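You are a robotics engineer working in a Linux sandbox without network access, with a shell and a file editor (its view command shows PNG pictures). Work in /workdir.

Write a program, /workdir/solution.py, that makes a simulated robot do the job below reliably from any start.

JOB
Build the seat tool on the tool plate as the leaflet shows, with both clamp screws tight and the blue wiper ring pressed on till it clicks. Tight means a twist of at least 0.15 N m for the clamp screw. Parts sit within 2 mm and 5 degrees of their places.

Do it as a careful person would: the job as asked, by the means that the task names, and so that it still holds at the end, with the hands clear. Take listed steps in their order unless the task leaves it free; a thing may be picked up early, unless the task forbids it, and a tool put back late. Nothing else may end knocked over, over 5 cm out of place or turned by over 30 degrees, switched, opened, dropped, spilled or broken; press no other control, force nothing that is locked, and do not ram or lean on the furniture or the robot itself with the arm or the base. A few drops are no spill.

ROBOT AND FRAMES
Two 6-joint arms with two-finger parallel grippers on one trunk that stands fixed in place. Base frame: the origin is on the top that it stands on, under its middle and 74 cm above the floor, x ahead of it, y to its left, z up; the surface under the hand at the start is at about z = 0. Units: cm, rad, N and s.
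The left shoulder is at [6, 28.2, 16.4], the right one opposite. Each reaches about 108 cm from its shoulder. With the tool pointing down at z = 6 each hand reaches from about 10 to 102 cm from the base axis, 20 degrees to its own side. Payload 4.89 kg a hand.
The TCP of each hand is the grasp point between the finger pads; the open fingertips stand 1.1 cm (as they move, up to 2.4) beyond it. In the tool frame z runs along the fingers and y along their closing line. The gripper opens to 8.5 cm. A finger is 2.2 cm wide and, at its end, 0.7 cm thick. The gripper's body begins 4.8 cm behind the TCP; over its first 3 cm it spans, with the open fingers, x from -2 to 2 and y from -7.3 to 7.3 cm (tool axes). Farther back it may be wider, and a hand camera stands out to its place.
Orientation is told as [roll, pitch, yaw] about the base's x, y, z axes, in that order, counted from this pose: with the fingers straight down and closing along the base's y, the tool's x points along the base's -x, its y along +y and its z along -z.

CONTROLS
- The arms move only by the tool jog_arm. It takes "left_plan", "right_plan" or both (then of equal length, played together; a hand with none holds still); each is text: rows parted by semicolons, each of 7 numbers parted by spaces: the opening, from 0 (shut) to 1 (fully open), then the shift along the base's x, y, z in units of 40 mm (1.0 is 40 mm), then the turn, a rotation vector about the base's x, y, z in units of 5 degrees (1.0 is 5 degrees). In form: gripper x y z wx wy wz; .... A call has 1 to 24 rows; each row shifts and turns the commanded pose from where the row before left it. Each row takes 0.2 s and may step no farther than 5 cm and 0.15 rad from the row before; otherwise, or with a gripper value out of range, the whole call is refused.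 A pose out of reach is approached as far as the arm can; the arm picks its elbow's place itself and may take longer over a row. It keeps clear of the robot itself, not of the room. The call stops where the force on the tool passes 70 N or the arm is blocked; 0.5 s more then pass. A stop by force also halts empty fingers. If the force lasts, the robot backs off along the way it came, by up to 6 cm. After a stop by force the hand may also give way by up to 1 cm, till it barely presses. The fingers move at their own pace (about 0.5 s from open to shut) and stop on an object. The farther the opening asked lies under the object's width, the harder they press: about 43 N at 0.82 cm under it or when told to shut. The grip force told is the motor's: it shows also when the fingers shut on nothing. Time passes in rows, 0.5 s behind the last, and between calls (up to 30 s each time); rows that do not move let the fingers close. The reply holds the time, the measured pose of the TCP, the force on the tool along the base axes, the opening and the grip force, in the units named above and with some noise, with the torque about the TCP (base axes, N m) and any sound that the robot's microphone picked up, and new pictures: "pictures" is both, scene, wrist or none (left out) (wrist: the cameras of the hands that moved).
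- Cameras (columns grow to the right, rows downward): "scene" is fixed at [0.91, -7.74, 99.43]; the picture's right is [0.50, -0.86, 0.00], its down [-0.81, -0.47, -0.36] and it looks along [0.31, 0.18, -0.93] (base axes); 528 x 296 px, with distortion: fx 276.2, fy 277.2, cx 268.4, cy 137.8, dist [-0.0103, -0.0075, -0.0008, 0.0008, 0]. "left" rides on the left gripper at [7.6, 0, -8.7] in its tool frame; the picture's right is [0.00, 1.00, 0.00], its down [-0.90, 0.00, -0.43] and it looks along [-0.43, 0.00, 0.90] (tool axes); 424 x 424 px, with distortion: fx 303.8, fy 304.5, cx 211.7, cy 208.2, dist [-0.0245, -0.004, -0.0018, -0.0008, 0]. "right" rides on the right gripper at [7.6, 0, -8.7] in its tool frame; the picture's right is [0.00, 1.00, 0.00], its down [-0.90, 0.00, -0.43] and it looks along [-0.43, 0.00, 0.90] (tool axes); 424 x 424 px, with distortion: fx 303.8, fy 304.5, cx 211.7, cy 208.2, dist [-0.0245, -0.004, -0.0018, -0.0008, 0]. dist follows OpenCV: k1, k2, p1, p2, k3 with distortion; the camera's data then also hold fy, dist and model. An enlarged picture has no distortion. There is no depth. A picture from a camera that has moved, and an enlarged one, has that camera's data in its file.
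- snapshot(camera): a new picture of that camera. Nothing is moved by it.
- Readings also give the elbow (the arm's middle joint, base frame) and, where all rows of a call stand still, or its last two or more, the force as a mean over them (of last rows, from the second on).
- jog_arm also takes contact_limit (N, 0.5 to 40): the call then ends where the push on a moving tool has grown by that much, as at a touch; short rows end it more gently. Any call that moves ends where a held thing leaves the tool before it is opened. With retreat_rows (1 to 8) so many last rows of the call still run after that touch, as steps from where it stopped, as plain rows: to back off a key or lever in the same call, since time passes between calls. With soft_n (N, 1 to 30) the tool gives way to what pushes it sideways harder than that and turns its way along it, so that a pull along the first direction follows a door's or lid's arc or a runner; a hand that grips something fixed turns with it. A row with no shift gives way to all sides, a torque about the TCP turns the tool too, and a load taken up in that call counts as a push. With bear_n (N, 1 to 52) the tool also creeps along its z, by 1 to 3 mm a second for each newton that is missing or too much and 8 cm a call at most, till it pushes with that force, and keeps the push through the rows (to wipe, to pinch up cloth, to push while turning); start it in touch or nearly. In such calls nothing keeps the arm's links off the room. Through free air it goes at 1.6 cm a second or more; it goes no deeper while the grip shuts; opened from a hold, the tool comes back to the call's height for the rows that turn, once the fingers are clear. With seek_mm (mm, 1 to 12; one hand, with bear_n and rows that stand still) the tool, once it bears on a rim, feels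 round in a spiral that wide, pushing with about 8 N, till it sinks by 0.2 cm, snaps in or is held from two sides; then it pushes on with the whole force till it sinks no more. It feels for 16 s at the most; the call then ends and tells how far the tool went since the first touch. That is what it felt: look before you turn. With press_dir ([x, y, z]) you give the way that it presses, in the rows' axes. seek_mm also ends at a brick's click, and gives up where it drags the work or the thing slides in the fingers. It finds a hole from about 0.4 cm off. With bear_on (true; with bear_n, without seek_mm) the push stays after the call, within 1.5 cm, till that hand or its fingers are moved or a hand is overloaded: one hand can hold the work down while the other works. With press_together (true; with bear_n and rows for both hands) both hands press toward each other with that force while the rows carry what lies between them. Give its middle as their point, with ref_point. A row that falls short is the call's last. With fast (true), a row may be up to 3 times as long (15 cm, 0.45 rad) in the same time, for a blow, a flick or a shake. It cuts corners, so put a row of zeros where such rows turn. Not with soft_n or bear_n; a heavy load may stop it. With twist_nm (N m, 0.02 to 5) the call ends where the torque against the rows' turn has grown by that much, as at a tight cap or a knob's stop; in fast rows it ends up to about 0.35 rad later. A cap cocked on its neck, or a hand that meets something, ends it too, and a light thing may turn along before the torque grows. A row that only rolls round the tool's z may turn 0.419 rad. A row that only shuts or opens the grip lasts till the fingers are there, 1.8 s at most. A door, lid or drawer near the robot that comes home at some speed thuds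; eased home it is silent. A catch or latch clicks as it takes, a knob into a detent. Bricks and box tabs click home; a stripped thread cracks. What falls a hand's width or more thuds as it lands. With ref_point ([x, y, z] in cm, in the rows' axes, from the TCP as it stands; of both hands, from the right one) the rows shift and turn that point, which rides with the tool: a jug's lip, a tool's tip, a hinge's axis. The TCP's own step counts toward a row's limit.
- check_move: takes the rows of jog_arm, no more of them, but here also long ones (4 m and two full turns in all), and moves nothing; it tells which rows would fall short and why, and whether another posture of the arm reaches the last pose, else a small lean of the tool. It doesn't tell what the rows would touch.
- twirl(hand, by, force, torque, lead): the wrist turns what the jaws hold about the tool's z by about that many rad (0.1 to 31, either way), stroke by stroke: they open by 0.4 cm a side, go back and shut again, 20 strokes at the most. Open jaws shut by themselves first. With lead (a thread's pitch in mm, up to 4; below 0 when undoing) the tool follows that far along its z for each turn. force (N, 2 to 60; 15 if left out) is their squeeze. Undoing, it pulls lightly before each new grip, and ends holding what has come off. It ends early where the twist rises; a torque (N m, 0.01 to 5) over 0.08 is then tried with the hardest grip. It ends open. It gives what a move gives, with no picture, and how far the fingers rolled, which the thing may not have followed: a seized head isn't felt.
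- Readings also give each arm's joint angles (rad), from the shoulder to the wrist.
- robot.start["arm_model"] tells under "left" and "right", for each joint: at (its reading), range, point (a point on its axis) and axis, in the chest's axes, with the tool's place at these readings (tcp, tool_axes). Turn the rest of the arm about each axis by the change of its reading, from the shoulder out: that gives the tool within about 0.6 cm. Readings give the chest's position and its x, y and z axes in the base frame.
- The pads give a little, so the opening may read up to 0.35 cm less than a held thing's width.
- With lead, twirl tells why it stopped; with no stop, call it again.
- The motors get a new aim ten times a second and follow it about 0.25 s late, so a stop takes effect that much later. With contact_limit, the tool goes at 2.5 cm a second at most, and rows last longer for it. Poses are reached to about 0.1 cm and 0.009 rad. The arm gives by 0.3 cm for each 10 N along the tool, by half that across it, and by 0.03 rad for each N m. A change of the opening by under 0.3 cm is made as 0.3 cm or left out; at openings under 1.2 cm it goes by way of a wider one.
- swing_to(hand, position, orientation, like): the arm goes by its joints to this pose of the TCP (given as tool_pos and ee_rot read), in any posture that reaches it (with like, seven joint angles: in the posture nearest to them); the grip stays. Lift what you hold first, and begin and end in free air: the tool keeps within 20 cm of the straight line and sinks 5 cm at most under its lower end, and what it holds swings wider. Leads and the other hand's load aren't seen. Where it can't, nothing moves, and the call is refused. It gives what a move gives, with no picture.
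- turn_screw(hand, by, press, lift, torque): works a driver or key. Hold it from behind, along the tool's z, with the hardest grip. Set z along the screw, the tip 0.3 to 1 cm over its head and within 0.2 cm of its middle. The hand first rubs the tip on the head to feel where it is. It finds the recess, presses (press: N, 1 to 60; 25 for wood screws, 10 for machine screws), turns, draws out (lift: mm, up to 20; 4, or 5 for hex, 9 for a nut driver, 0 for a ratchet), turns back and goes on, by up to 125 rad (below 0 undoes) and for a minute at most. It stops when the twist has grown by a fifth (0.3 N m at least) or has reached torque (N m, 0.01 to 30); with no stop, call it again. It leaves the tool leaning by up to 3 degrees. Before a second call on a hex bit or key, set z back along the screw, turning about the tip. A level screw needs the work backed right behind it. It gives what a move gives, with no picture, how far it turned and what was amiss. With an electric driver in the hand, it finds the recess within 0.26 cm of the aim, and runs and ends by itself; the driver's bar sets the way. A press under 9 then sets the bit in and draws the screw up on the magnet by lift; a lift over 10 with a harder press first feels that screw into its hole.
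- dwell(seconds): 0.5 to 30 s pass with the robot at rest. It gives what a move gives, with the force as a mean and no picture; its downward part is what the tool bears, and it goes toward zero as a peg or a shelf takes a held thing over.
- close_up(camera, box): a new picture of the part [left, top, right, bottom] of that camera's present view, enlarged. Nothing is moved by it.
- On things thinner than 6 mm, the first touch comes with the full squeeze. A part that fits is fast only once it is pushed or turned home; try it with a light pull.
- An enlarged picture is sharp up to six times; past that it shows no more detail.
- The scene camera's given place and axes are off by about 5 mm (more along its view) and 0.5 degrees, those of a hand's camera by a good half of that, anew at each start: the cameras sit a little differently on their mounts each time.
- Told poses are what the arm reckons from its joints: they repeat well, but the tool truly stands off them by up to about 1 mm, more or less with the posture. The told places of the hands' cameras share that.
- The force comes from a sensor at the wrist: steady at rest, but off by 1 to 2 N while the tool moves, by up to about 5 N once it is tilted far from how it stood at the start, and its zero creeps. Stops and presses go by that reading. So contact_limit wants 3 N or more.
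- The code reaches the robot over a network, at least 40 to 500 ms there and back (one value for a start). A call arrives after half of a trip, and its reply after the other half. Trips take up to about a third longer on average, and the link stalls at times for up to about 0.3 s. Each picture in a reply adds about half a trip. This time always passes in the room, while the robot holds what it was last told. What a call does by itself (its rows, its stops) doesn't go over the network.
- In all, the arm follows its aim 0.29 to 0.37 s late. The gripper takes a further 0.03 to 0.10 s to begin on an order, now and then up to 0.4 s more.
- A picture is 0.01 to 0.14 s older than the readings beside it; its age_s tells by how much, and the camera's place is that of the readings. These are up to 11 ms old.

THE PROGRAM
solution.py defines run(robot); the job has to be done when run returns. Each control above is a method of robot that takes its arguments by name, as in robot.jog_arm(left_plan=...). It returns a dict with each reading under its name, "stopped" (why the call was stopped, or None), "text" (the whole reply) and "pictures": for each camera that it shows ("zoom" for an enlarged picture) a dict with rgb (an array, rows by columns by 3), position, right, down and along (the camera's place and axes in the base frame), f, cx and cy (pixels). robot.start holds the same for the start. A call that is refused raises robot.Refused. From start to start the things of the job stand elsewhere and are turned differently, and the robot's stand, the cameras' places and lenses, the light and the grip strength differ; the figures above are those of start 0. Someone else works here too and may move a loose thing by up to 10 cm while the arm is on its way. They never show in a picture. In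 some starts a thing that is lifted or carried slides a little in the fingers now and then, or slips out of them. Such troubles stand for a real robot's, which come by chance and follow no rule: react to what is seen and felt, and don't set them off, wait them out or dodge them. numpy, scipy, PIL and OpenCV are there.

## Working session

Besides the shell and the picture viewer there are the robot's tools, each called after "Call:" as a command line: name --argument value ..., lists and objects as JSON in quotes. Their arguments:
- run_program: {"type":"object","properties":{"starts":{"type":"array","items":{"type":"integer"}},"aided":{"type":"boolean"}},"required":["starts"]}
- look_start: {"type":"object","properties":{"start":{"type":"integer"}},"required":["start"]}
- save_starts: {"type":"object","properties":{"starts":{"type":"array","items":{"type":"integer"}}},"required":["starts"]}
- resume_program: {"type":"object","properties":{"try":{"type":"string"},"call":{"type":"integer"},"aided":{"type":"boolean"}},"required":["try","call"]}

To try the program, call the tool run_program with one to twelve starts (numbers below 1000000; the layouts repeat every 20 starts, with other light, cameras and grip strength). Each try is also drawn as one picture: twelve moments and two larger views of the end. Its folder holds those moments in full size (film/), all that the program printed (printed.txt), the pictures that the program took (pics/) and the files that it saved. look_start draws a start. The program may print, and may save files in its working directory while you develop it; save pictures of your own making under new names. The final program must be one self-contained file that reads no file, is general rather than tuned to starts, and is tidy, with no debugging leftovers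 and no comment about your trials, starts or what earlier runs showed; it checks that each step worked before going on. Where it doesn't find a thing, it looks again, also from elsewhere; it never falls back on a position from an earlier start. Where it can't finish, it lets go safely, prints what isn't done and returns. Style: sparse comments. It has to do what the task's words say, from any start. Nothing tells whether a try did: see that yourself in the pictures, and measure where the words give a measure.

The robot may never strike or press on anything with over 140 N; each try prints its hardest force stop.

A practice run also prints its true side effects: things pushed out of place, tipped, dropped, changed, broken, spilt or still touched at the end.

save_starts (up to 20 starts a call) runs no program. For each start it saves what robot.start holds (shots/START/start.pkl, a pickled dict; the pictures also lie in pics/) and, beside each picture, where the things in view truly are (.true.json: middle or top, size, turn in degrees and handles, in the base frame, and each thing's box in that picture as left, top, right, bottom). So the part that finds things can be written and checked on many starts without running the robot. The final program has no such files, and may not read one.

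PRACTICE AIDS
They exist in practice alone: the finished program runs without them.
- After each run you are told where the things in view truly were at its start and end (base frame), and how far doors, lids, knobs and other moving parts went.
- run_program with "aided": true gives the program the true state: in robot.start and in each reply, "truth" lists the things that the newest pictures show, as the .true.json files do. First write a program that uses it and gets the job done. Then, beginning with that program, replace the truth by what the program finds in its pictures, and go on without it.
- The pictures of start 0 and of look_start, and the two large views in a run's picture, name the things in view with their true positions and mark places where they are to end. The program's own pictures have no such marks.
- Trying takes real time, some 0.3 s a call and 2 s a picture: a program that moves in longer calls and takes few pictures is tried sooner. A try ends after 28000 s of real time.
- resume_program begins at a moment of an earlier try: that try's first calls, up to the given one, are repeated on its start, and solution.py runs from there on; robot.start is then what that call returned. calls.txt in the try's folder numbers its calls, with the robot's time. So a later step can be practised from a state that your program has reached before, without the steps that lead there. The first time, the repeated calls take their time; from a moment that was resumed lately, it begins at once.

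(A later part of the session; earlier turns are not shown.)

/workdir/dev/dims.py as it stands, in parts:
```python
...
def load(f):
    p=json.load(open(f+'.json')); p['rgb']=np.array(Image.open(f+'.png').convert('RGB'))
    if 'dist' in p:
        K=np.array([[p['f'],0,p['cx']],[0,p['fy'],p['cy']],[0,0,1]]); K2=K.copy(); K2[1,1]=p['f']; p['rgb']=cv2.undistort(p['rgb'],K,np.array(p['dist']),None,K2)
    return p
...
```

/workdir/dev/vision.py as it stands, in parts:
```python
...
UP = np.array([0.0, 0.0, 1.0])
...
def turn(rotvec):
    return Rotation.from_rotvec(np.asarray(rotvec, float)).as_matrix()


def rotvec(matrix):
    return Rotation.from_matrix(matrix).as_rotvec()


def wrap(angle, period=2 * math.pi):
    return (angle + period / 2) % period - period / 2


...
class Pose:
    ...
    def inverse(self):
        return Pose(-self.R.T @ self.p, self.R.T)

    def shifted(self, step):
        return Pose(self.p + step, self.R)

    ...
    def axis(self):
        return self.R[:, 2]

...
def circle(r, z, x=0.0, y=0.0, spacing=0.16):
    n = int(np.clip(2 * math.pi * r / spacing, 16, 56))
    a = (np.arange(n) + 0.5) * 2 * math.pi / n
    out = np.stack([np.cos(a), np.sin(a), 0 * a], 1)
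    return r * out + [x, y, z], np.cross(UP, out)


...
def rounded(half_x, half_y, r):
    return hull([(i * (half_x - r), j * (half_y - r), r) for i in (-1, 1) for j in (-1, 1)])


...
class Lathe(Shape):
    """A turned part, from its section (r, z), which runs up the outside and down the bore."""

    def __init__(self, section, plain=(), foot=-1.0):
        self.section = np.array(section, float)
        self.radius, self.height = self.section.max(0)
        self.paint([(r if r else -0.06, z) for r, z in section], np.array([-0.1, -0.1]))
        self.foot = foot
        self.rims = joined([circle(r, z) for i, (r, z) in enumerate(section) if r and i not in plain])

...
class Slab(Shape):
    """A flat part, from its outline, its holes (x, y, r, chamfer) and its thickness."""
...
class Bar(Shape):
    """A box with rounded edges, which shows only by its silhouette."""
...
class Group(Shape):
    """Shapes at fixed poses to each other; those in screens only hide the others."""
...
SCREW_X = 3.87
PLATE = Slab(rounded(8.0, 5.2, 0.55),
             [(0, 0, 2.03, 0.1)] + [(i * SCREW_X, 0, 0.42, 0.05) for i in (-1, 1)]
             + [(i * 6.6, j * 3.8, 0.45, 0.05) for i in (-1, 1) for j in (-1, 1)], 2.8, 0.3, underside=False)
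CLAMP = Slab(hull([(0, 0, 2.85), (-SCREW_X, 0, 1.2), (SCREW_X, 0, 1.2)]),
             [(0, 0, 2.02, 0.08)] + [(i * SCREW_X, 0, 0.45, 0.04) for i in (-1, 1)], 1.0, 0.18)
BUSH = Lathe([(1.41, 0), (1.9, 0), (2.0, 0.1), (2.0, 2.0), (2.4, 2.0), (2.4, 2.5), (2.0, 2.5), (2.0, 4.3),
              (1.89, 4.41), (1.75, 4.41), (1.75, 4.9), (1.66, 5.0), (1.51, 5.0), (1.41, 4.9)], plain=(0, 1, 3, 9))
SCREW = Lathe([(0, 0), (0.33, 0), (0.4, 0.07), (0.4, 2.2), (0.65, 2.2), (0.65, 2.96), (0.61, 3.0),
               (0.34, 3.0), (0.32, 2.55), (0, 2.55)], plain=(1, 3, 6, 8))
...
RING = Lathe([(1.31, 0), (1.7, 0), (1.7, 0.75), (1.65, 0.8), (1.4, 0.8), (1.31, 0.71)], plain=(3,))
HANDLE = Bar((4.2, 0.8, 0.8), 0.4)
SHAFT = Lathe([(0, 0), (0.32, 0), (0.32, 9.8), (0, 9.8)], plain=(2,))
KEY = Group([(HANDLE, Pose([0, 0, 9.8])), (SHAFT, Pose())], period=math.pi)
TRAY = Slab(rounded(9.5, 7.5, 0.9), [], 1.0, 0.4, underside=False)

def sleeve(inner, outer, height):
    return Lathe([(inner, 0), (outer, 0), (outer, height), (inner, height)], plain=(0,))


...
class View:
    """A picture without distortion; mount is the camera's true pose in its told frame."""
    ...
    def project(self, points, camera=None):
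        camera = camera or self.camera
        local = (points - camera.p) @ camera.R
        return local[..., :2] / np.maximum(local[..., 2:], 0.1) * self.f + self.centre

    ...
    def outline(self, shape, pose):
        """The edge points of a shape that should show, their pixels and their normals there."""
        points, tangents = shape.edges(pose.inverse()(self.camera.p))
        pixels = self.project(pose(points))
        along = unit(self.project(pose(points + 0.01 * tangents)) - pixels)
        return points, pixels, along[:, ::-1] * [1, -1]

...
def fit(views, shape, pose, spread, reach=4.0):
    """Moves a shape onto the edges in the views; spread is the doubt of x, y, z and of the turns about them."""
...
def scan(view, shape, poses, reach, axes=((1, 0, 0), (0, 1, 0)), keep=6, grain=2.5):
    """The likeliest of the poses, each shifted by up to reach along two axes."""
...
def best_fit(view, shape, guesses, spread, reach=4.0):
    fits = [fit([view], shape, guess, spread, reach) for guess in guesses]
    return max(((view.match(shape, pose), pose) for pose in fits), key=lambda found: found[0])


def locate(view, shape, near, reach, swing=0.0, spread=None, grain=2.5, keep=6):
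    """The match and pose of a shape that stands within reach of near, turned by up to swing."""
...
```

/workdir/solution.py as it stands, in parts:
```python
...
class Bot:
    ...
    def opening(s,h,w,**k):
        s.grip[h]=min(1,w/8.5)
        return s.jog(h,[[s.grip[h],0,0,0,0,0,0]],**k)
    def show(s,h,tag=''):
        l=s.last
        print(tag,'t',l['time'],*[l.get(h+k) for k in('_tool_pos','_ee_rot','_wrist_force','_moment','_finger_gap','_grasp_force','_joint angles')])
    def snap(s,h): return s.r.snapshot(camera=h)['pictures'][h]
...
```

```bash
cd /workdir
python3 - <<'E'
s=open('dev/vision.py').read()
s=s.replace("HANDLE = Bar((4.2, 0.8, 0.8), 0.4)","HANDLE = Bar((4.15, 0.8, 0.9), 0.42)")
s=s.replace("SHAFT = Lathe([(0, 0), (0.32, 0), (0.32, 9.8), (0, 9.8)], plain=(2,))","SHAFT = Lathe([(0, 0), (0.31, 0), (0.31, 9.6), (0, 9.6)], plain=(2,))")
s=s.replace("Pose([0, 0, 9.8])","Pose([0, 0, 9.6])")
s=s.replace("(-SCREW_X, 0, 1.2), (SCREW_X, 0, 1.2)","(-SCREW_X, 0, 1.17), (SCREW_X, 0, 1.17)").replace("(i * SCREW_X, 0, 0.45, 0.04)","(i * SCREW_X, 0, 0.44, 0.04)")
s=s.replace("TRAY = Slab(rounded(9.5, 7.5, 0.9), [], 1.0, 0.4, underside=False)","TRAY = Slab(rounded(9.5, 7.5, 0.9), [], 1.1, 0.3, underside=False)")
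s=s.replace("plain=(), foot=-1.0):","plain=()):").replace("        self.foot = foot\n","")
open('dev/vision.py','w').write(s)
E
cat > dev/motion.py <<'E'


# ---------------------------------------------------------------- arms

class Trouble(Exception):
    """A step that did not work."""


OPEN = 8.5
CLEAR = 16.0


def fingertip(gap):
    """How far the fingertips stand beyond the TCP at this opening."""
    return 1.1 + math.sqrt(5.75 ** 2 - (3.7 - (OPEN - gap) / 2) ** 2) - 4.4


def aimed(yaw, pitch=0.0):
    return Rotation.from_euler("yz", [pitch, yaw]).as_matrix()


class Arm:
    """One arm. Its pose is unturned with the fingers down, closing along y, the camera towards -x."""

    def __init__(self, robot, side):
        self.robot, self.side = robot, side
        self.sign = 1 if side == "left" else -1
        self.base = np.array(robot.start["arm_model"][side]["point"][0][:2])
        self.reply, self.opening = robot.start, OPEN
        self.lens = robot.start["pictures"][side]
        self.mount, self.calibrated = Pose(), False
        self.rig = self.pose.inverse() @ View(self.lens, self.mount).told

    def reading(self, name):
        return self.reply[f"{self.side}_{name}"]

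    @property
    def pose(self):
        return Pose(self.reading("tool_pos"), Rotation.from_euler("xyz", self.reading("ee_rot")).as_matrix())

    @property
    def gap(self):
        return self.reading("finger_gap")

    @property
    def force(self):
        return np.array(self.reading("wrist_force"))

    def facing(self, point):
        """The yaw at which the wrist is in the middle of its range, with the hand over point."""
        out = np.asarray(point)[:2] - self.base
        return math.atan2(out[1], out[0]) + self.sign * math.asin(min(1.0, 13.3 / np.linalg.norm(out)))

    def plan(self, rows):
        return {f"{self.side}_plan": ";".join(
            " ".join(f"{v:.5f}" for v in (self.opening / OPEN, *shift / 4, *np.degrees(spin) / 5))
            for shift, spin in rows)}

    def rows(self, start, goal, step, spin=0.14):
        """Steps from start to goal that turn the way that the wrist has room for."""
        yaws = [self.facing(pose.p) + wrap(pose.yaw - self.facing(pose.p)) for pose in (start, goal)]
        first, last = (turn(-UP * pose.yaw) @ pose.R for pose in (start, goal))
        lean = rotvec(last @ first.T)
        angle = abs(yaws[1] - yaws[0]) + np.linalg.norm(lean)
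        n = max(1, math.ceil(np.linalg.norm(goal.p - start.p) / step), math.ceil(angle / spin))
        turns = [turn(UP * (yaws[0] + t * (yaws[1] - yaws[0]))) @ turn(t * lean) @ first
                 for t in np.linspace(0, 1, n + 1)]
        return [((goal.p - start.p) / n, rotvec(b @ a.T)) for a, b in zip(turns, turns[1:])]

    def jog(self, rows, **options):
        """Plays the rows and tells whether all of them ran."""
        for first in range(0, len(rows), 24):
            self.reply = self.robot.jog_arm(**self.plan(rows[first:first + 24]), **options)
            if self.reply["stopped"] or "out of reach" in self.reply["text"]:
                return False
        return True

    def rest(self, rows=1, **options):
        return self.jog([(np.zeros(3), np.zeros(3))] * rows, **options)

    def move(self, *goals, step=3.0):
        rows = [row for a, b in zip((self.pose,) + goals, goals) for row in self.rows(a, b, step)]
        if not self.jog(rows + [(np.zeros(3), np.zeros(3))]):
            raise Trouble(f"the {self.side} arm could not move as planned")

    def settle(self, goal, point=None, within=0.035):
        """Brings the hand to goal as nearly as the joints allow, judged at a point that rides with it."""
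        point = np.zeros(3) if point is None else point
        for _ in range(5):
            off = goal(point) - self.pose(point)
            if np.linalg.norm(off * [1, 1, 0.5]) < within and abs(wrap(goal.yaw - self.pose.yaw)) < 0.005:
                break
            self.move(goal)

    def feel(self, goal, limit, step=0.5):
        """Moves gently towards goal and tells whether it got there without a touch."""
        return self.jog(self.rows(self.pose, goal, step), contact_limit=limit)

    def travel(self, goal, height=CLEAR):
        """Goes to goal by way of a height at which nothing is in the way."""
        here = self.pose
        height = max(height, min(here.p[2], goal.p[2]))
        over = [pose.shifted(UP * max(0.0, height - pose.p[2])) for pose in (here, goal)]
        way = [over[0]] * bool(over[0].p[2] > here.p[2]) + [over[1]] * bool(over[1].p[2] > goal.p[2])
        self.move(*way, goal)

    def reaches(self, *goals):
        rows = [row for a, b in zip((self.pose,) + goals, goals) for row in self.rows(a, b, 12.0, 0.8)]
        return "every row is in reach" in self.robot.check_move(**self.plan(rows))["text"]

    def fingers(self, opening):
        self.opening = min(OPEN, opening)
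        self.rest(2)

    def look(self, point, half):
        """An enlarged picture of what lies within half of point."""
        camera = self.pose @ self.rig @ self.mount
        local = camera.inverse()(point)
        size = self.lens["rgb"].shape[0]
        side = int(np.clip(2 * half * self.lens["f"] / local[2], size / 6, size))
        middle = local[:2] / local[2] * self.lens["f"] + [self.lens["cx"], self.lens["cy"]]
        left, top = (int(np.clip(v - side / 2, 0, size - side)) for v in middle)
        reply = self.robot.close_up(camera=self.side, box=[left, top, left + side, top + side])
        return View(reply["pictures"]["zoom"], self.mount)

    def over(self, point, yaw, height, ahead=3.0):
        """The pose from which the camera looks down on point, past whatever the hand holds."""
        R = aimed(yaw)
        return Pose(np.r_[point[:2], height] + ahead * R[:, 0], R)

    def rise(self, height=40.0):
        self.move(self.pose.shifted(UP * max(0.0, height - self.pose.p[2])))

    def stand_by(self):
        if self.pose.p[2] > 50:
            self.move(Pose([30, self.sign * 22, 60], yaw=-0.3 * self.sign))
        self.rise()
        self.move(Pose([40, self.sign * 25, 40], yaw=-0.5 * self.sign))

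    def park(self):
        """Folds the arm up high, its shoulder turned away from the trays."""
        self.move(Pose([30, self.sign * 22, 60], yaw=-0.3 * self.sign),
                  Pose([17, self.sign * 17, 66], aimed(-0.3 * self.sign, 0.2)))


def calibrate(sightings):
    """The camera's mount and the plate's pose, from the plate as seen from several sides."""
    marks = np.array([[x, y, PLATE.height] for x in (-7, 0, 7) for y in (-4.5, 4.5)])
    seen = [view.project(pose(marks)) for view, pose in sightings]
    first = sightings[0][1]

    def solved(x):
        return Pose(x[:3], turn(x[3:6])), Pose(x[6:9], yaw=x[9])

    def misses(x):
        mount, plate = solved(x)
        off = [(view.project(plate(marks), view.told @ mount) - pixels).ravel() / view.scale(plate.p)
               for (view, _), pixels in zip(sightings, seen)]
        return np.concatenate([np.concatenate(off) / 0.03, x[:3] / 0.4, x[3:6] / 0.008, x[8:9] / 0.04])
    result = least_squares(misses, np.r_[np.zeros(6), first.p[:2], 0, first.yaw], x_scale="jac")
    return (*solved(result.x), 0.03 * abs(result.fun[:-7]).max())
E
cat > dev/debug.py <<'E'


# ================= practice only
import sys, time, pickle, os
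sys.path.insert(0,'/workdir/dev')
_LOG=[]; _N=[0]; _VERB=[1]
def fmt(p): return '[%.2f %.2f %.2f yaw %.1f tilt %.1f]'%(*p.p,math.degrees(p.yaw),math.degrees(p.tilt))
def say(*a): print(*[fmt(x) if isinstance(x,Pose) else ('%.2f'%x if isinstance(x,float) else (np.round(x,2) if isinstance(x,np.ndarray) else x)) for x in a],flush=True)
def extra(r): return ' | '.join(l for l in r['text'].split('\n') if not l.startswith(('left_','right_','chest','time:')) and 'joints allow' not in l)
def show(view,shape,pose,tag):
    k=1.0
    I=cv2.resize((255*(view.rgb/255.)**0.8).astype(np.uint8),None,fx=k,fy=k,interpolation=cv2.INTER_CUBIC)
    if pose is not None:
        for u in view.outline(shape,pose)[1]:
            if abs(u).max()<2000: cv2.circle(I,tuple(int(v) for v in np.round(((u+.5)*k-.5)*16)),10,(255,0,255),-1,cv2.LINE_AA,4)
    cv2.putText(I,'%d %s'%(_N[0],tag),(4,14),0,.45,(0,255,0))
    os.makedirs('ov',exist_ok=True); cv2.imwrite('ov/%03d.png'%_N[0],I[...,::-1]); _N[0]+=1
class Spy:
    def __init__(s,r): s._r=r; s.start=r.start; s.Refused=r.Refused; s.n=0
    def __getattr__(s,name):
        def f(**k):
            r=getattr(s._r,name)(**k); s.n+=1
            if name not in('close_up','snapshot','check_move'):
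                h='left' if 'left_plan' in k or k.get('hand')=='left' else 'right'
                opt={a:b for a,b in k.items() if not a.endswith('_plan') and a!='hand'}
                e=extra(r)
                if e or r['stopped'] or (opt and _VERB[0]>1):
                    print('   #%d t%.0f %s'%(s.n,r['time'],name),opt,r[h+'_tool_pos'],'F',r[h+'_wrist_force'],'M',r[h+'_moment'],'gap',r[h+'_finger_gap'],r[h+'_grasp_force'],e or r['stopped'],flush=True)
            return r
        return f
E
cat > dev/e3.py <<'E'
def see(arm,shape,near,reach,swing=0.,tag='',**k):
    v=arm.look(near([0,0,shape.height/2]),max(shape.radius,shape.height/2)+reach*.7+.3)
    m,p=locate(v,shape,near,reach,swing,**k); say(tag,m,p); show(v,shape,p,tag); return v,p
def calib(arm,plate):
    S=[]; y0=arm.facing(plate.p); c=plate([0,0,2.8])
    for yaw,pitch,off in((-1.1,0,[0,0,18]),(1.1,0,[0,0,18]),(0,0,[4,4,24]),(0,.4,[4,0,16])):
        R=aimed(y0+yaw,pitch); arm.travel(Pose(c+turn(UP*(y0+yaw))@off,R))
        v=arm.look(c,9.5); m,p=locate(v,PLATE,plate,1.2,.05,spread=[.5,.5,.5,.01,.01,.05]); p=fit([v],PLATE,p,[1,1,1,.05,.05,.05]); say('cal',m,p); S.append((v,p))
    arm.mount,plate,err=calibrate(S); say('mount',arm.mount.p,rotvec(arm.mount.R)*1000,plate,err); return plate
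def in_hand(arm,shape,held,tag):
    hand=arm.pose; near=hand@held
    v=arm.look(near([0,0,shape.height/2]),max(shape.radius,shape.height/2)+.8)
    m,p=best_fit(v,shape,scan(v,shape,[near],.4,axes=hand.R.T[[0,2]]),[.2,.2,.2,.04,.04,.04*bool(shape.period)])
    new=hand.inverse()@p; say(tag,'held',m,new,'axis',np.degrees(new.axis[:2]),'was',held); show(v,shape,p,tag); return new
def pick(arm,shape,pose,yaw,width,tips,tag,pitch=0.,margin=.9):
    arm.fingers(OPEN)
    arm.travel(arm.over(pose.p,yaw,CLEAR+1))
    _,pose=see(arm,shape,pose,1.0,.1,tag)
    R=aimed(yaw,pitch); g=Pose(pose([0,0,tips+1.1*abs(math.sin(pitch))])+R[:,2]*fingertip(width),R)
    arm.fingers(width+margin)
    arm.travel(g.shifted(UP*(shape.height-tips+1)))
    _,pose=see(arm,shape,pose,.4,.03,tag)
    g=Pose(pose([0,0,tips+1.1*abs(math.sin(pitch))])+R[:,2]*fingertip(width),R)
    arm.feel(g,8); arm.settle(g); say('at',arm.pose.p-g.p,arm.force)
    arm.fingers(0); say('gripped',arm.gap,arm.reading('grasp_force'),arm.force)
    held=arm.pose.inverse()@pose
    arm.feel(arm.pose.shifted(UP*2.5),15); say('lifted',arm.gap,arm.force)
    arm.rise(CLEAR+2)
    return in_hand(arm,shape,held,tag)
def put(arm,held,goal,mouth,limit=12):
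    g=goal@held.inverse()
    arm.travel(g.shifted(UP*(mouth+1)),CLEAR+2); arm.settle(g.shifted(UP*(mouth+.25)),held.p)
    say('above',(arm.pose@held).p-goal.p,arm.force)
    ok=arm.feel(g.shifted(-UP*.4),limit,.3); arm.rest(2)
    say('in',ok,(arm.pose@held).p-goal.p,arm.force,arm.gap)
def run(robot):
    _VERB[0]=2
    robot=Spy(robot); L,R=Arm(robot,'left'),Arm(robot,'right')
    L.rise(); R.stand_by(); L.stand_by(); L.park(); arm=R
    arm.move(Pose([26,0,24],yaw=1))
    plate=calib(arm,Pose([21,3.4,0],yaw=math.radians(64)))
    held=pick(arm,BUSH,Pose([28.1,20.6,.5]),math.pi/2,4.0,2.7,'bush')
    arm.travel(arm.over(plate.p,math.pi/2,CLEAR+2,5),CLEAR+2); _,plate=see(arm,PLATE,plate,.5,.03,'plate'); held=in_hand(arm,BUSH,held,'bush')
    put(arm,held,Pose(plate([0,0,.8]),yaw=math.pi/2+held.yaw),2.0)
    arm.fingers(5); arm.travel(arm.over(plate.p,math.pi/2,CLEAR))
    _,bush=see(arm,Group([(BUSH,Pose())],[(PLATE,Pose([0,0,-.8]))],0),plate@Pose([0,0,.8]),.4,0,'bush in',spread=[.2,.2,.2,0,0,0])
    held=pick(arm,CLAMP,Pose([21,28.5,1.3],yaw=math.radians(-89)),math.radians(91-12),5.7,0.0,'clamp',pitch=-.3)
    arm.travel(arm.over(plate.p,math.pi/2,CLEAR+2,6),CLEAR+2); held=in_hand(arm,CLAMP,held,'clamp')
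    put(arm,held,Pose(bush([0,0,2.5]),yaw=plate.yaw+math.pi),2.5)
    arm.fingers(6.6); arm.travel(arm.over(plate.p,math.pi/2,CLEAR))
    _,clamp=see(arm,Group([(CLAMP,Pose())],[(BUSH,Pose([0,0,-2.5]))]),plate@Pose([0,0,3.3]),.4,0.05,'clamp on',spread=[.2,.2,.2,0,0,.1])
    for sg,p in((1,[23.3,20.5,.5]),(-1,[19.7,20.5,.5])):
        held=pick(arm,SCREW,Pose(p),math.pi if 0 else 0.0,1.3,2.22,'screw')
        hole=plate([sg*SCREW_X,0,2.8])
        arm.travel(arm.over(hole,plate.yaw,CLEAR,6),CLEAR); held=in_hand(arm,SCREW,held,'screw')
        put(arm,held,Pose(hole,yaw=plate.yaw+held.yaw),1.5,6)
        arm.fingers(2.2); arm.travel(arm.over(hole,plate.yaw,12),12)
        see(arm,Group([(SCREW,Pose())],[(CLAMP,Pose([-sg*SCREW_X,0,.5]))],0),Pose(hole,yaw=plate.yaw),.4,0,'screw in',spread=[.2,.2,.3,0,0,0])
    pickle.dump((arm.mount.p,arm.mount.R,plate.p,plate.yaw),open('/workdir/runs/state.pkl' if 0 else 'state.pkl','wb'))
E
cat > dev/ov.py <<'E'
import sys,glob; sys.path.insert(0,'/workdir/dev')
import cv2,numpy as np
run,cols,scale=sys.argv[1],int(sys.argv[2]),float(sys.argv[3]); sel=[]
d=sorted(glob.glob(f'/workdir/runs/{run}*'))[0]
for a in sys.argv[4:]:
    lo,hi=a.split('-') if '-' in a else (a,a); sel+=[f'{d}/ov/{i:03d}.png' for i in range(int(lo),int(hi)+1)]
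ims=[cv2.resize(i,None,fx=scale,fy=scale,interpolation=cv2.INTER_AREA) for i in map(cv2.imread,[f for f in sel if glob.glob(f)])]
h,w=ims[0].shape[:2]; W=np.zeros((h*((len(ims)+cols-1)//cols),w*cols,3),np.uint8)
for k,i in enumerate(ims): W[h*(k//cols):h*(k//cols+1),w*(k%cols):w*(k%cols+1)]=i
cv2.imwrite('/workdir/v.png',W)
E
cat dev/vision.py dev/motion.py dev/debug.py dev/e3.py > solution.py
```

```text
(no output)
```

Call:
run_program --starts '[0]' --aided true

```text
start 0: the program ran to its end; ended at 169 s after 119 calls; force stops 0; side effects: none; picture: runs/008_start0/film.png
truly, at the start (base frame, cm): tool plate middle [21.0, 3.4, 1.4], turned 64.0 degrees; bronze guide bush middle [28.1, 20.6, 3.0], turned -89.0 degrees; oval clamp middle [21.0, 28.5, 1.8], turned -89.0 degrees; seat mandrel middle [28.7, -14.3, 4.4], turned -95.0 degrees; brass setting ring middle [21.3, -21.7, 1.6], turned -95.0 degrees; blue wiper ring middle [22.0, -13.8, 1.0], turned -95.0 degrees; seat tool leaflet middle [49.6, -5.7, 13.3], turned -95.0 degrees; yellow hex key middle [28.4, 30.2, 6.2], turned -89.0 degrees
truly, at the end (base frame, cm): tool plate middle [21.0, 3.4, 1.4], turned 64.0 degrees; bronze guide bush middle [21.0, 3.4, 3.3], turned -89.0 degrees; oval clamp middle [21.0, 3.4, 3.8], turned -115.0 degrees; brass setting ring middle [21.3, -21.7, 1.6], turned -95.0 degrees; clamp screw middle [22.7, 6.9, 4.2], turned -24.0 degrees; clamp screw middle [19.3, -0.1, 4.2], turned -25.0 degrees; blue wiper ring middle [22.0, -13.8, 1.0], turned -95.0 degrees; mandrel tray middle [25.0, -18.0, 1.0], turned -95.0 degrees; bush tray middle [24.4, 25.8, 2.4], turned -89.0 degrees; yellow hex key middle [28.4, 30.2, 6.2], turned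 -89.0 degrees; seat tool leaflet middle [49.6, -5.7, 13.3], turned -95.0 degrees
, 5.56] F [-0.1, 0.1, -2.5] M [-0.04, 0.01, -0.03] gap 5.68 42.2 stopped in row 11 (right hand): the force on the tool changed by as much as was asked; the commanded pose now lies on the row's line, as far along as the tool got
in False [0.05 0.03 0.06] [-0.2  0.1 -2.4] 5.68
clamp on 0.81 [21.08 3.48 3.28 yaw 64.5 tilt 0.0]
screw 0.57 [23.33 20.61 0.50 yaw 0.0 tilt 0.0]
screw 0.50 [23.34 20.58 0.50 yaw 0.0 tilt 0.0]
   #73 t108 jog_arm {'contact_limit': 8} [23.36, 20.55, 5.14] F [-0.8, 0.4, 0.7] M [-0.08, -0.11, 0.01] gap 2.24 0.1 None
at [ 0.02 -0.03 -0.03] [-0.8  0.4  0.7]
gripped 1.32 43.30 [-0.9  0.7  1.2]
   #75 t111 jog_arm {'contact_limit': 15} [23.36, 20.5, 7.62] F [-1.0, 1.1, -0.1] M [-0.19, -0.14, 0.0] gap 1.32 42.1 None
lifted 1.32 [-1.   1.1 -0.1]
screw held 0.69 [0.02 0.03 -4.62 yaw 0.3 tilt 1.9] axis [-1.89  0.09] was [-0.03 0.03 -4.65 yaw 0.3 tilt 0.1]
screw held 0.69 [0.16 -0.03 -4.88 yaw 0.3 tilt 1.4] axis [-0.48  1.27] was [0.02 0.03 -4.62 yaw 0.3 tilt 1.9]
above [0.   0.06 1.71] [-0.8 -0.5 -0.1]
   #86 t126 jog_arm {'contact_limit': 6} [22.82, 6.84, 7.4] F [-0.4, 0.2, 0.7] M [0.01, -0.05, -0.03] gap 1.32 42.7 stopped in row 8 (right hand): the force on the tool changed by as much as was asked; the commanded pose now lies on the row's line, as far along as the tool got
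in False [-0.01  0.08 -0.29] [-0.2 -0.4  0.7] 1.32
screw in 0.75 [22.76 6.90 2.81 yaw 64.3 tilt 0.0]
screw 0.62 [19.74 20.50 0.50 yaw 0.0 tilt 0.0]
screw 0.50 [19.72 20.53 0.50 yaw 0.0 tilt 0.0]
   #97 t141 jog_arm {'contact_limit': 8} [19.78, 20.57, 5.12] F [-0.8, -0.1, 0.1] M [-0.01, -0.12, -0.01] gap 2.2 0.3 None
at [-0.02 -0.02 -0.01] [-0.3  0.8 -0.3]
gripped 1.32 42.80 [ 0.  -0.2  0. ]
   #104 t150 jog_arm {'contact_limit': 15} [19.7, 20.56, 7.65] F [-0.1, 0.2, 0.1] M [-0.03, -0.03, -0.02] gap 1.32 42.7 None
lifted 1.32 [-0.1  0.2  0.1]
screw held 0.65 [0.35 -0.04 -5.01 yaw 0.0 tilt 0.6] axis [-0.43  0.47] was [0.06 -0.08 -4.65 yaw 0.0 tilt 0.4]
screw held 0.69 [0.21 -0.02 -4.77 yaw -0.0 tilt 1.2] axis [-1.2  0.1] was [0.35 -0.04 -5.01 yaw 0.0 tilt 0.6]
above [0.   0.09 1.68] [-1.1 -0.4  0. ]
   #115 t164 jog_arm {'contact_limit': 6} [19.38, -0.12, 7.36] F [-0.7, -0.5, 0.5] M [0.03, -0.04, 0.01] gap 1.32 43.1 stopped in row 7 (right hand): the force on the tool changed by as much as was asked; the commanded pose now lies on the row's line, as far along as the tool got
in False [ 0.02  0.02 -0.22] [-0.6 -0.2 -0.2] 1.32
screw in 0.81 [19.36 -0.15 2.80 yaw 64.3 tilt 0.0]
```

```bash
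cd /workdir; cut -c1-260 runs/008_start0/printed.txt | head -60
```

```text
cal 0.88 [21.07 3.46 0.28 yaw 64.4 tilt 0.2]
cal 0.83 [21.05 3.38 0.29 yaw 64.4 tilt 0.0]
cal 0.85 [21.01 3.39 0.33 yaw 64.3 tilt 0.5]
cal 0.85 [21.04 3.52 0.27 yaw 64.4 tilt 0.4]
mount [-0.07 -0.24  0.23] [-5.18  0.13  2.03] [21.07 3.42 0.03 yaw 64.3 tilt 0.0] 0.03
bush 0.81 [28.11 20.64 0.49 yaw 0.0 tilt 0.0]
bush 0.82 [28.13 20.63 0.47 yaw 0.0 tilt 0.0]
   #22 t37 jog_arm {'contact_limit': 8} [28.11, 20.66, 5.46] F [-0.5, 0.2, 0.5] M [-0.07, -0.09, 0.01] gap 4.91 0.1 None
at [ 0.04 -0.06  0.03] [-0.4  0.7 -0.4]
gripped 4.00 42.20 [-1.1  0.1  0.3]
   #29 t46 jog_arm {'contact_limit': 15} [28.14, 20.54, 7.88] F [-0.8, 0.2, -2.9] M [-0.01, -0.12, -0.02] gap 4.0 42.5 None
lifted 4.00 [-0.8  0.2 -2.9]
bush held 0.79 [0.03 0.02 -4.97 yaw -90.0 tilt 0.5] axis [-0.22 -0.42] was [0.06 0.03 -5.00 yaw -90.0 tilt 0.2]
plate 0.77 [21.10 3.43 0.01 yaw 64.3 tilt 0.0]
bush held 0.80 [0.08 0.02 -4.97 yaw -90.0 tilt 0.4] axis [-0.22 -0.33] was [0.03 0.02 -4.97 yaw -90.0 tilt 0.5]
above [-0.02  0.    2.23] [-0.3  0.6 -3. ]
   #39 t59 jog_arm {'contact_limit': 12} [21.08, 3.37, 5.77] F [-2.1, -1.2, 5.0] M [-0.11, -0.09, 0.04] gap 4.0 43.0 None
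in True [ 0.    0.   -0.01] [-1.6 -1.2  5.1] 4.00
bush in 0.81 [21.08 3.46 0.78 yaw 64.3 tilt 0.0]
clamp 0.74 [21.05 28.54 1.28 yaw -89.2 tilt 0.0]
clamp 0.76 [21.05 28.56 1.30 yaw -89.4 tilt 0.0]
   #50 t74 jog_arm {'contact_limit': 8} [20.88, 28.01, 3.48] F [-1.0, 1.3, -0.9] M [-0.15, -0.14, -0.09] gap 6.64 0.1 None
at [-0.02  0.01  0.  ] [0.3 0.3 0.1]
gripped 5.68 42.60 [ 0.6  0.6 -0.4]
   #55 t81 jog_arm {'contact_limit': 15} [20.9, 27.97, 6.01] F [-0.1, 0.7, -3.4] M [-0.08, -0.02, -0.04] gap 5.68 42.8 None
lifted 5.68 [-0.1  0.7 -3.4]
clamp held 0.76 [-0.13 0.00 -2.33 yaw -168.3 tilt 16.9] axis [16.67  0.34] was [-0.11 -0.02 -2.30 yaw -168.3 tilt 17.2]
clamp held 0.76 [-0.11 -0.03 -2.31 yaw -168.4 tilt 17.0] axis [16.78  0.24] was [-0.13 0.00 -2.33 yaw -168.3 tilt 16.9]
above [0.03 0.01 2.77] [-0.4  0.7 -2.3]
   #62 t92 jog_arm {'contact_limit': 12} [20.78, 3.04, 5.56] F [-0.1, 0.1, -2.5] M [-0.04, 0.01, -0.03] gap 5.68 42.2 stopped in row 11 (right hand): the force on the tool changed by as much as was asked; the commanded pose now lies on the row's line, as far a
in False [0.05 0.03 0.06] [-0.2  0.1 -2.4] 5.68
clamp on 0.81 [21.08 3.48 3.28 yaw 64.5 tilt 0.0]
screw 0.57 [23.33 20.61 0.50 yaw 0.0 tilt 0.0]
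screw 0.50 [23.34 20.58 0.50 yaw 0.0 tilt 0.0]
   #73 t108 jog_arm {'contact_limit': 8} [23.36, 20.55, 5.14] F [-0.8, 0.4, 0.7] M [-0.08, -0.11, 0.01] gap 2.24 0.1 None
at [ 0.02 -0.03 -0.03] [-0.8  0.4  0.7]
gripped 1.32 43.30 [-0.9  0.7  1.2]
   #75 t111 jog_arm {'contact_limit': 15} [23.36, 20.5, 7.62] F [-1.0, 1.1, -0.1] M [-0.19, -0.14, 0.0] gap 1.32 42.1 None
lifted 1.32 [-1.   1.1 -0.1]
screw held 0.69 [0.02 0.03 -4.62 yaw 0.3 tilt 1.9] axis [-1.89  0.09] was [-0.03 0.03 -4.65 yaw 0.3 tilt 0.1]
screw held 0.69 [0.16 -0.03 -4.88 yaw 0.3 tilt 1.4] axis [-0.48  1.27] was [0.02 0.03 -4.62 yaw 0.3 tilt 1.9]
above [0.   0.06 1.71] [-0.8 -0.5 -0.1]
   #86 t126 jog_arm {'contact_limit': 6} [22.82, 6.84, 7.4] F [-0.4, 0.2, 0.7] M [0.01, -0.05, -0.03] gap 1.32 42.7 stopped in row 8 (right hand): the force on the tool changed by as much as was asked; the commanded pose now lies on the row's line, as far alon
in False [-0.01  0.08 -0.29] [-0.2 -0.4  0.7] 1.32
screw in 0.75 [22.76 6.90 2.81 yaw 64.3 tilt 0.0]
screw 0.62 [19.74 20.50 0.50 yaw 0.0 tilt 0.0]
screw 0.50 [19.72 20.53 0.50 yaw 0.0 tilt 0.0]
   #97 t141 jog_arm {'contact_limit': 8} [19.78, 20.57, 5.12] F [-0.8, -0.1, 0.1] M [-0.01, -0.12, -0.01] gap 2.2 0.3 None
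at [-0.02 -0.02 -0.01] [-0.3  0.8 -0.3]
gripped 1.32 42.80 [ 0.  -0.2  0. ]
   #104 t150 jog_arm {'contact_limit': 15} [19.7, 20.56, 7.65] F [-0.1, 0.2, 0.1] M [-0.03, -0.03, -0.02] gap 1.32 42.7 None
lifted 1.32 [-0.1  0.2  0.1]
screw held 0.65 [0.35 -0.04 -5.01 yaw 0.0 tilt 0.6] axis [-0.43  0.47] was [0.06 -0.08 -4.65 yaw 0.0 tilt 0.4]
screw held 0.69 [0.21 -0.02 -4.77 yaw -0.0 tilt 1.2] axis [-1.2  0.1] was [0.35 -0.04 -5.01 yaw 0.0 tilt 0.6]
above [0.   0.09 1.68] [-1.1 -0.4  0. ]
   #115 t164 jog_arm {'contact_limit': 6} [19.38, -0.12, 7.36] F [-0.7, -0.5, 0.5] M [0.03, -0.04, 0.01] gap 1.32 43.1 stopped in row 7 (right hand): the force on the tool changed by as much as was asked; the commanded pose now lies on the row's line, as far a
in False [ 0.02  0.02 -0.22] [-0.6 -0.2 -0.2] 1.32
screw in 0.81 [19.36 -0.15 2.80 yaw 64.3 tilt 0.0]
```

```bash
cd /workdir
python3 dev/ov.py 008 4 1 10 14 15 16 19 21; tail -3 runs/008_start0/calls.txt
```

```text
117 166.8 s jog_arm
118 168.5 s jog_arm
119 168.6 s close_up
```

View /workdir/v.png

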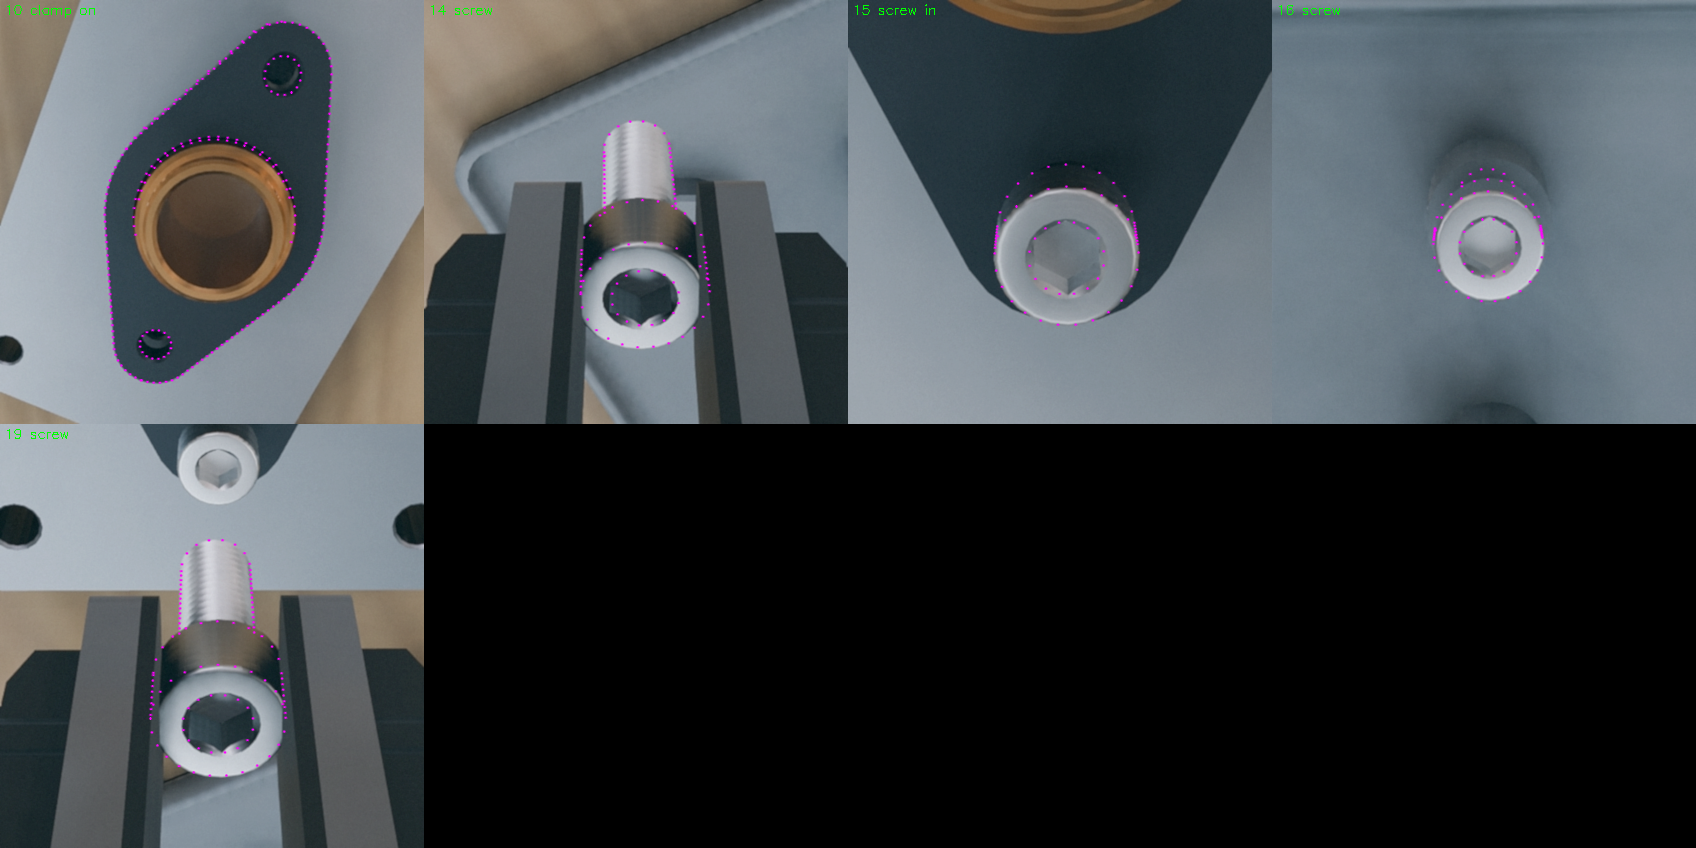

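```bash
cd /workdir; cat >> dev/debug.py <<'E'
def resumed(robot,start):
    s=Spy(robot); st=pickle.load(open(f'/workdir/shots/{start}/start.pkl','rb')); s.start=st
    arms=[Arm(s,'left'),Arm(s,'right')]
    r=s.dwell(seconds=0.5)
    for a in arms: a.reply=r; a.opening=a.gap if a.reading('grasp_force')<5 else 0
    return s,*arms
E
python3 - <<'E'
s=open('dev/e3.py').read()
open('dev/e3lib.py','w').write(s[:s.index('def run(')])
E
cat > dev/e4.py <<'E'
def run(robot):
    _VERB[0]=2
    robot,L,arm=resumed(robot,0)
    mp,mR,pp,py=pickle.load(open('/workdir/runs/008_start0/state.pkl','rb')); arm.mount=Pose(mp,mR); plate=Pose(pp,yaw=py)
    key=Pose([28.4,30.2,.5],yaw=math.radians(-89))
    arm.fingers(OPEN)
    arm.travel(arm.over(key.p,math.pi/2+.6,24,-2),20)
    sh=Group([(KEY,Pose())],[(sleeve(.45,.8,4.2),Pose())],math.pi)
    _,key=see(arm,sh,key,1,.1,'key',spread=[.3,.3,.05,.02,.02,.1])
    yaw=key.yaw+math.pi
    g=Pose(key([0,0,9.0])+UP*fingertip(1.6),yaw=yaw)
    arm.fingers(3.5); arm.travel(g.shifted(UP*4),18); arm.feel(g,8); arm.settle(g)
    arm.fingers(0); say('gripped',arm.gap,arm.force); held=arm.pose.inverse()@key
    v=arm.look(key([0,0,10.5]),6); show(v,KEY,key,'grip')
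    arm.feel(arm.pose.shifted(UP*5),15); arm.rise(26)
    in_hand(arm,KEY,held,'key')
    for sg in(1,-1):
        top=plate([sg*SCREW_X,0,5.8])
        g=Pose(top+UP*.6,yaw=arm.facing(top)+held.yaw)@held.inverse()
        arm.travel(g.shifted(UP*2),24); arm.settle(g,held.p)
        robot.snapshot(camera='right')
        for i in range(3):
            arm.reply=r=robot.turn_screw(hand='right',by=60,press=10,lift=5,torque=0.3)
            say('after',arm.pose@held,list(r.keys())[-6:])
            if r['stopped']: break
            arm.move(Pose((arm.pose@held).p,yaw=(arm.pose@held).yaw)@held.inverse())
        arm.feel(arm.pose.shifted(UP*2),15); in_hand(arm,KEY,held,'key')
E
cat dev/vision.py dev/motion.py dev/debug.py dev/e3lib.py dev/e4.py > solution.py
```

```text
(no output)
```

Call:
resume_program --try "008_start0" --call 119 --aided true

```text
start 0: the program ran to its end; ended at 430 s after 37 calls; force stops 0; side effects: tool key is still touched; picture: runs/009_start0/film.png
truly, at the start (base frame, cm): tool plate middle [21.0, 3.4, 1.4], turned 64.0 degrees; bronze guide bush middle [28.1, 20.6, 3.0], turned -89.0 degrees; oval clamp middle [21.0, 28.5, 1.8], turned -89.0 degrees; seat mandrel middle [28.7, -14.3, 4.4], turned -95.0 degrees; brass setting ring middle [21.3, -21.7, 1.6], turned -95.0 degrees; blue wiper ring middle [22.0, -13.8, 1.0], turned -95.0 degrees; seat tool leaflet middle [49.6, -5.7, 13.3], turned -95.0 degrees; yellow hex key middle [28.4, 30.2, 6.2], turned -89.0 degrees
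truly, at the end (base frame, cm): tool plate middle [21.0, 3.4, 1.4], turned 64.0 degrees; bronze guide bush middle [21.0, 3.4, 3.3], turned -89.0 degrees; oval clamp middle [21.0, 3.4, 4.0], turned -115.0 degrees; seat mandrel middle [28.7, -14.3, 4.4], turned -95.0 degrees; pilot pin middle [28.1, -22.3, 3.6], turned -95.0 degrees; brass setting ring middle [21.3, -21.7, 1.6], turned -95.0 degrees; clamp screw middle [22.7, 6.9, 3.5], turned 68.0 degrees; clamp screw middle [19.3, -0.1, 4.1], turned 39.0 degrees; blue wiper ring middle [22.0, -13.8, 1.0], turned -95.0 degrees; yellow hex key middle [19.3, -0.1, 12.8], turned 160.0 degrees; mandrel tray middle [25.0, -18.0, 1.0], turned -95.0 degrees; seat tool leaflet middle [49.6, -5.7, 13.3], turned -95.0 degrees; bush tray middle [24.4, 25.8, 2.4], turned -89.0 degrees
   #1 t170 dwell {'seconds': 0.5} [20.7, 2.63, 11.98] F [-0.9, 0.0, 0.0] M [-0.02, -0.13, 0.0] gap 2.24 0.0 None
key 0.73 [28.33 30.31 0.46 yaw -89.3 tilt 0.5]
   #7 t181 jog_arm {'contact_limit': 8} [28.44, 30.29, 11.83] F [-0.8, 0.7, 1.0] M [-0.11, -0.12, -0.02] gap 3.49 0.0 None
gripped 1.60 [0.4 0.5 0.6]
   #15 t191 jog_arm {'contact_limit': 15} [28.33, 30.29, 16.88] F [-0.6, 0.0, -1.7] M [-0.02, -0.09, -0.02] gap 1.6 42.7 None
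key held 0.52 [0.35 -0.03 -11.47 yaw 179.1 tilt 2.3] axis [-2.3  -0.19] was [-0.04 -0.04 -11.47 yaw 179.6 tilt 0.3]
   #21 t262 turn_screw {'by': 60, 'press': 10, 'lift': 5, 'torque': 0.3} [22.68, 6.87, 17.0] F [-0.4, 0.3, -1.3] M [-0.05, -0.06, -0.01] gap 1.6 42.6 turned: 14.765
after [22.70 6.73 5.53 yaw 102.9 tilt 1.1] ['right_elbow', 'chest position', 'chest axes', 'turned', 'truth', 'pictures']
   #23 t312 turn_screw {'by': 60, 'press': 10, 'lift': 5, 'torque': 0.3} [22.71, 7.01, 16.79] F [-0.6, 0.9, -0.3] M [-0.15, -0.1, -0.02] gap 1.6 42.3 turned: 11.589
after [22.75 6.81 5.32 yaw 97.3 tilt 1.4] ['right_elbow', 'chest position', 'chest axes', 'turned', 'truth', 'pictures']
   #25 t372 turn_screw {'by': 60, 'press': 10, 'lift': 5, 'torque': 0.3} [22.73, 6.82, 16.4] F [-0.1, 0.9, 0.0] M [-0.08, -0.02, -0.02] gap 1.6 43.1 turned: 9.931 | stopped: the twist has grown
after [22.79 6.77 4.93 yaw 122.3 tilt 0.9] ['right_elbow', 'chest position', 'chest axes', 'turned', 'truth', 'pictures']
   #26 t374 jog_arm {'contact_limit': 15} [22.73, 6.79, 18.4] F [-0.3, 0.2, -1.3] M [-0.02, -0.05, -0.01] gap 1.6 42.7 None
key held 0.37 [-0.17 -0.08 -11.24 yaw -179.9 tilt 1.1] axis [-1.12  0.16] was [-0.04 -0.04 -11.47 yaw 179.6 tilt 0.3]
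   #35 t428 turn_screw {'by': 60, 'press': 10, 'lift': 5, 'torque': 0.3} [19.45, -0.11, 17.0] F [-0.9, 0.7, 0.0] M [-0.08, -0.12, -0.01] gap 1.6 42.4 turned: 4.939 | stopped: the twist has grown
after [19.54 -0.22 5.53 yaw 159.1 tilt 0.9] ['right_elbow', 'chest position', 'chest axes', 'turned', 'truth', 'pictures']
   #36 t430 jog_arm {'contact_limit': 15} [19.44, -0.14, 19.01] F [-0.4, 0.3, -1.1] M [-0.08, -0.05, -0.02] gap 1.6 43.3 None
key held 0.42 [0.19 -0.10 -11.77 yaw 178.6 tilt 1.9] axis [-1.89  0.38] was [-0.04 -0.04 -11.47 yaw 179.6 tilt 0.3]
```

```bash
cd /workdir; ls runs; cut -c1-700 runs/009*/printed.txt | head -12
```

```text
002_start0
003_start0
004_start0
005_start0
006_start0
007_start0
008_start0
009_start0
   #1 t170 dwell {'seconds': 0.5} [20.7, 2.63, 11.98] F [-0.9, 0.0, 0.0] M [-0.02, -0.13, 0.0] gap 2.24 0.0 None
key 0.73 [28.33 30.31 0.46 yaw -89.3 tilt 0.5]
   #7 t181 jog_arm {'contact_limit': 8} [28.44, 30.29, 11.83] F [-0.8, 0.7, 1.0] M [-0.11, -0.12, -0.02] gap 3.49 0.0 None
gripped 1.60 [0.4 0.5 0.6]
   #15 t191 jog_arm {'contact_limit': 15} [28.33, 30.29, 16.88] F [-0.6, 0.0, -1.7] M [-0.02, -0.09, -0.02] gap 1.6 42.7 None
key held 0.52 [0.35 -0.03 -11.47 yaw 179.1 tilt 2.3] axis [-2.3  -0.19] was [-0.04 -0.04 -11.47 yaw 179.6 tilt 0.3]
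   #21 t262 turn_screw {'by': 60, 'press': 10, 'lift': 5, 'torque': 0.3} [22.68, 6.87, 17.0] F [-0.4, 0.3, -1.3] M [-0.05, -0.06, -0.01] gap 1.6 42.6 turned: 14.765
after [22.70 6.73 5.53 yaw 102.9 tilt 1.1] ['right_elbow', 'chest position', 'chest axes', 'turned', 'truth', 'pictures']
   #23 t312 turn_screw {'by': 60, 'press': 10, 'lift': 5, 'torque': 0.3} [22.71, 7.01, 16.79] F [-0.6, 0.9, -0.3] M [-0.15, -0.1, -0.02] gap 1.6 42.3 turned: 11.589
after [22.75 6.81 5.32 yaw 97.3 tilt 1.4] ['right_elbow', 'chest position', 'chest axes', 'turned', 'truth', 'pictures']
   #25 t372 turn_screw {'by': 60, 'press': 10, 'lift': 5, 'torque': 0.3} [22.73, 6.82, 16.4] F [-0.1, 0.9, 0.0] M [-0.08, -0.02, -0.02] gap 1.6 43.1 turned: 9.931 | stopped: the twist has grown
after [22.79 6.77 4.93 yaw 122.3 tilt 0.9] ['right_elbow', 'chest position', 'chest axes', 'turned', 'truth', 'pictures']
```

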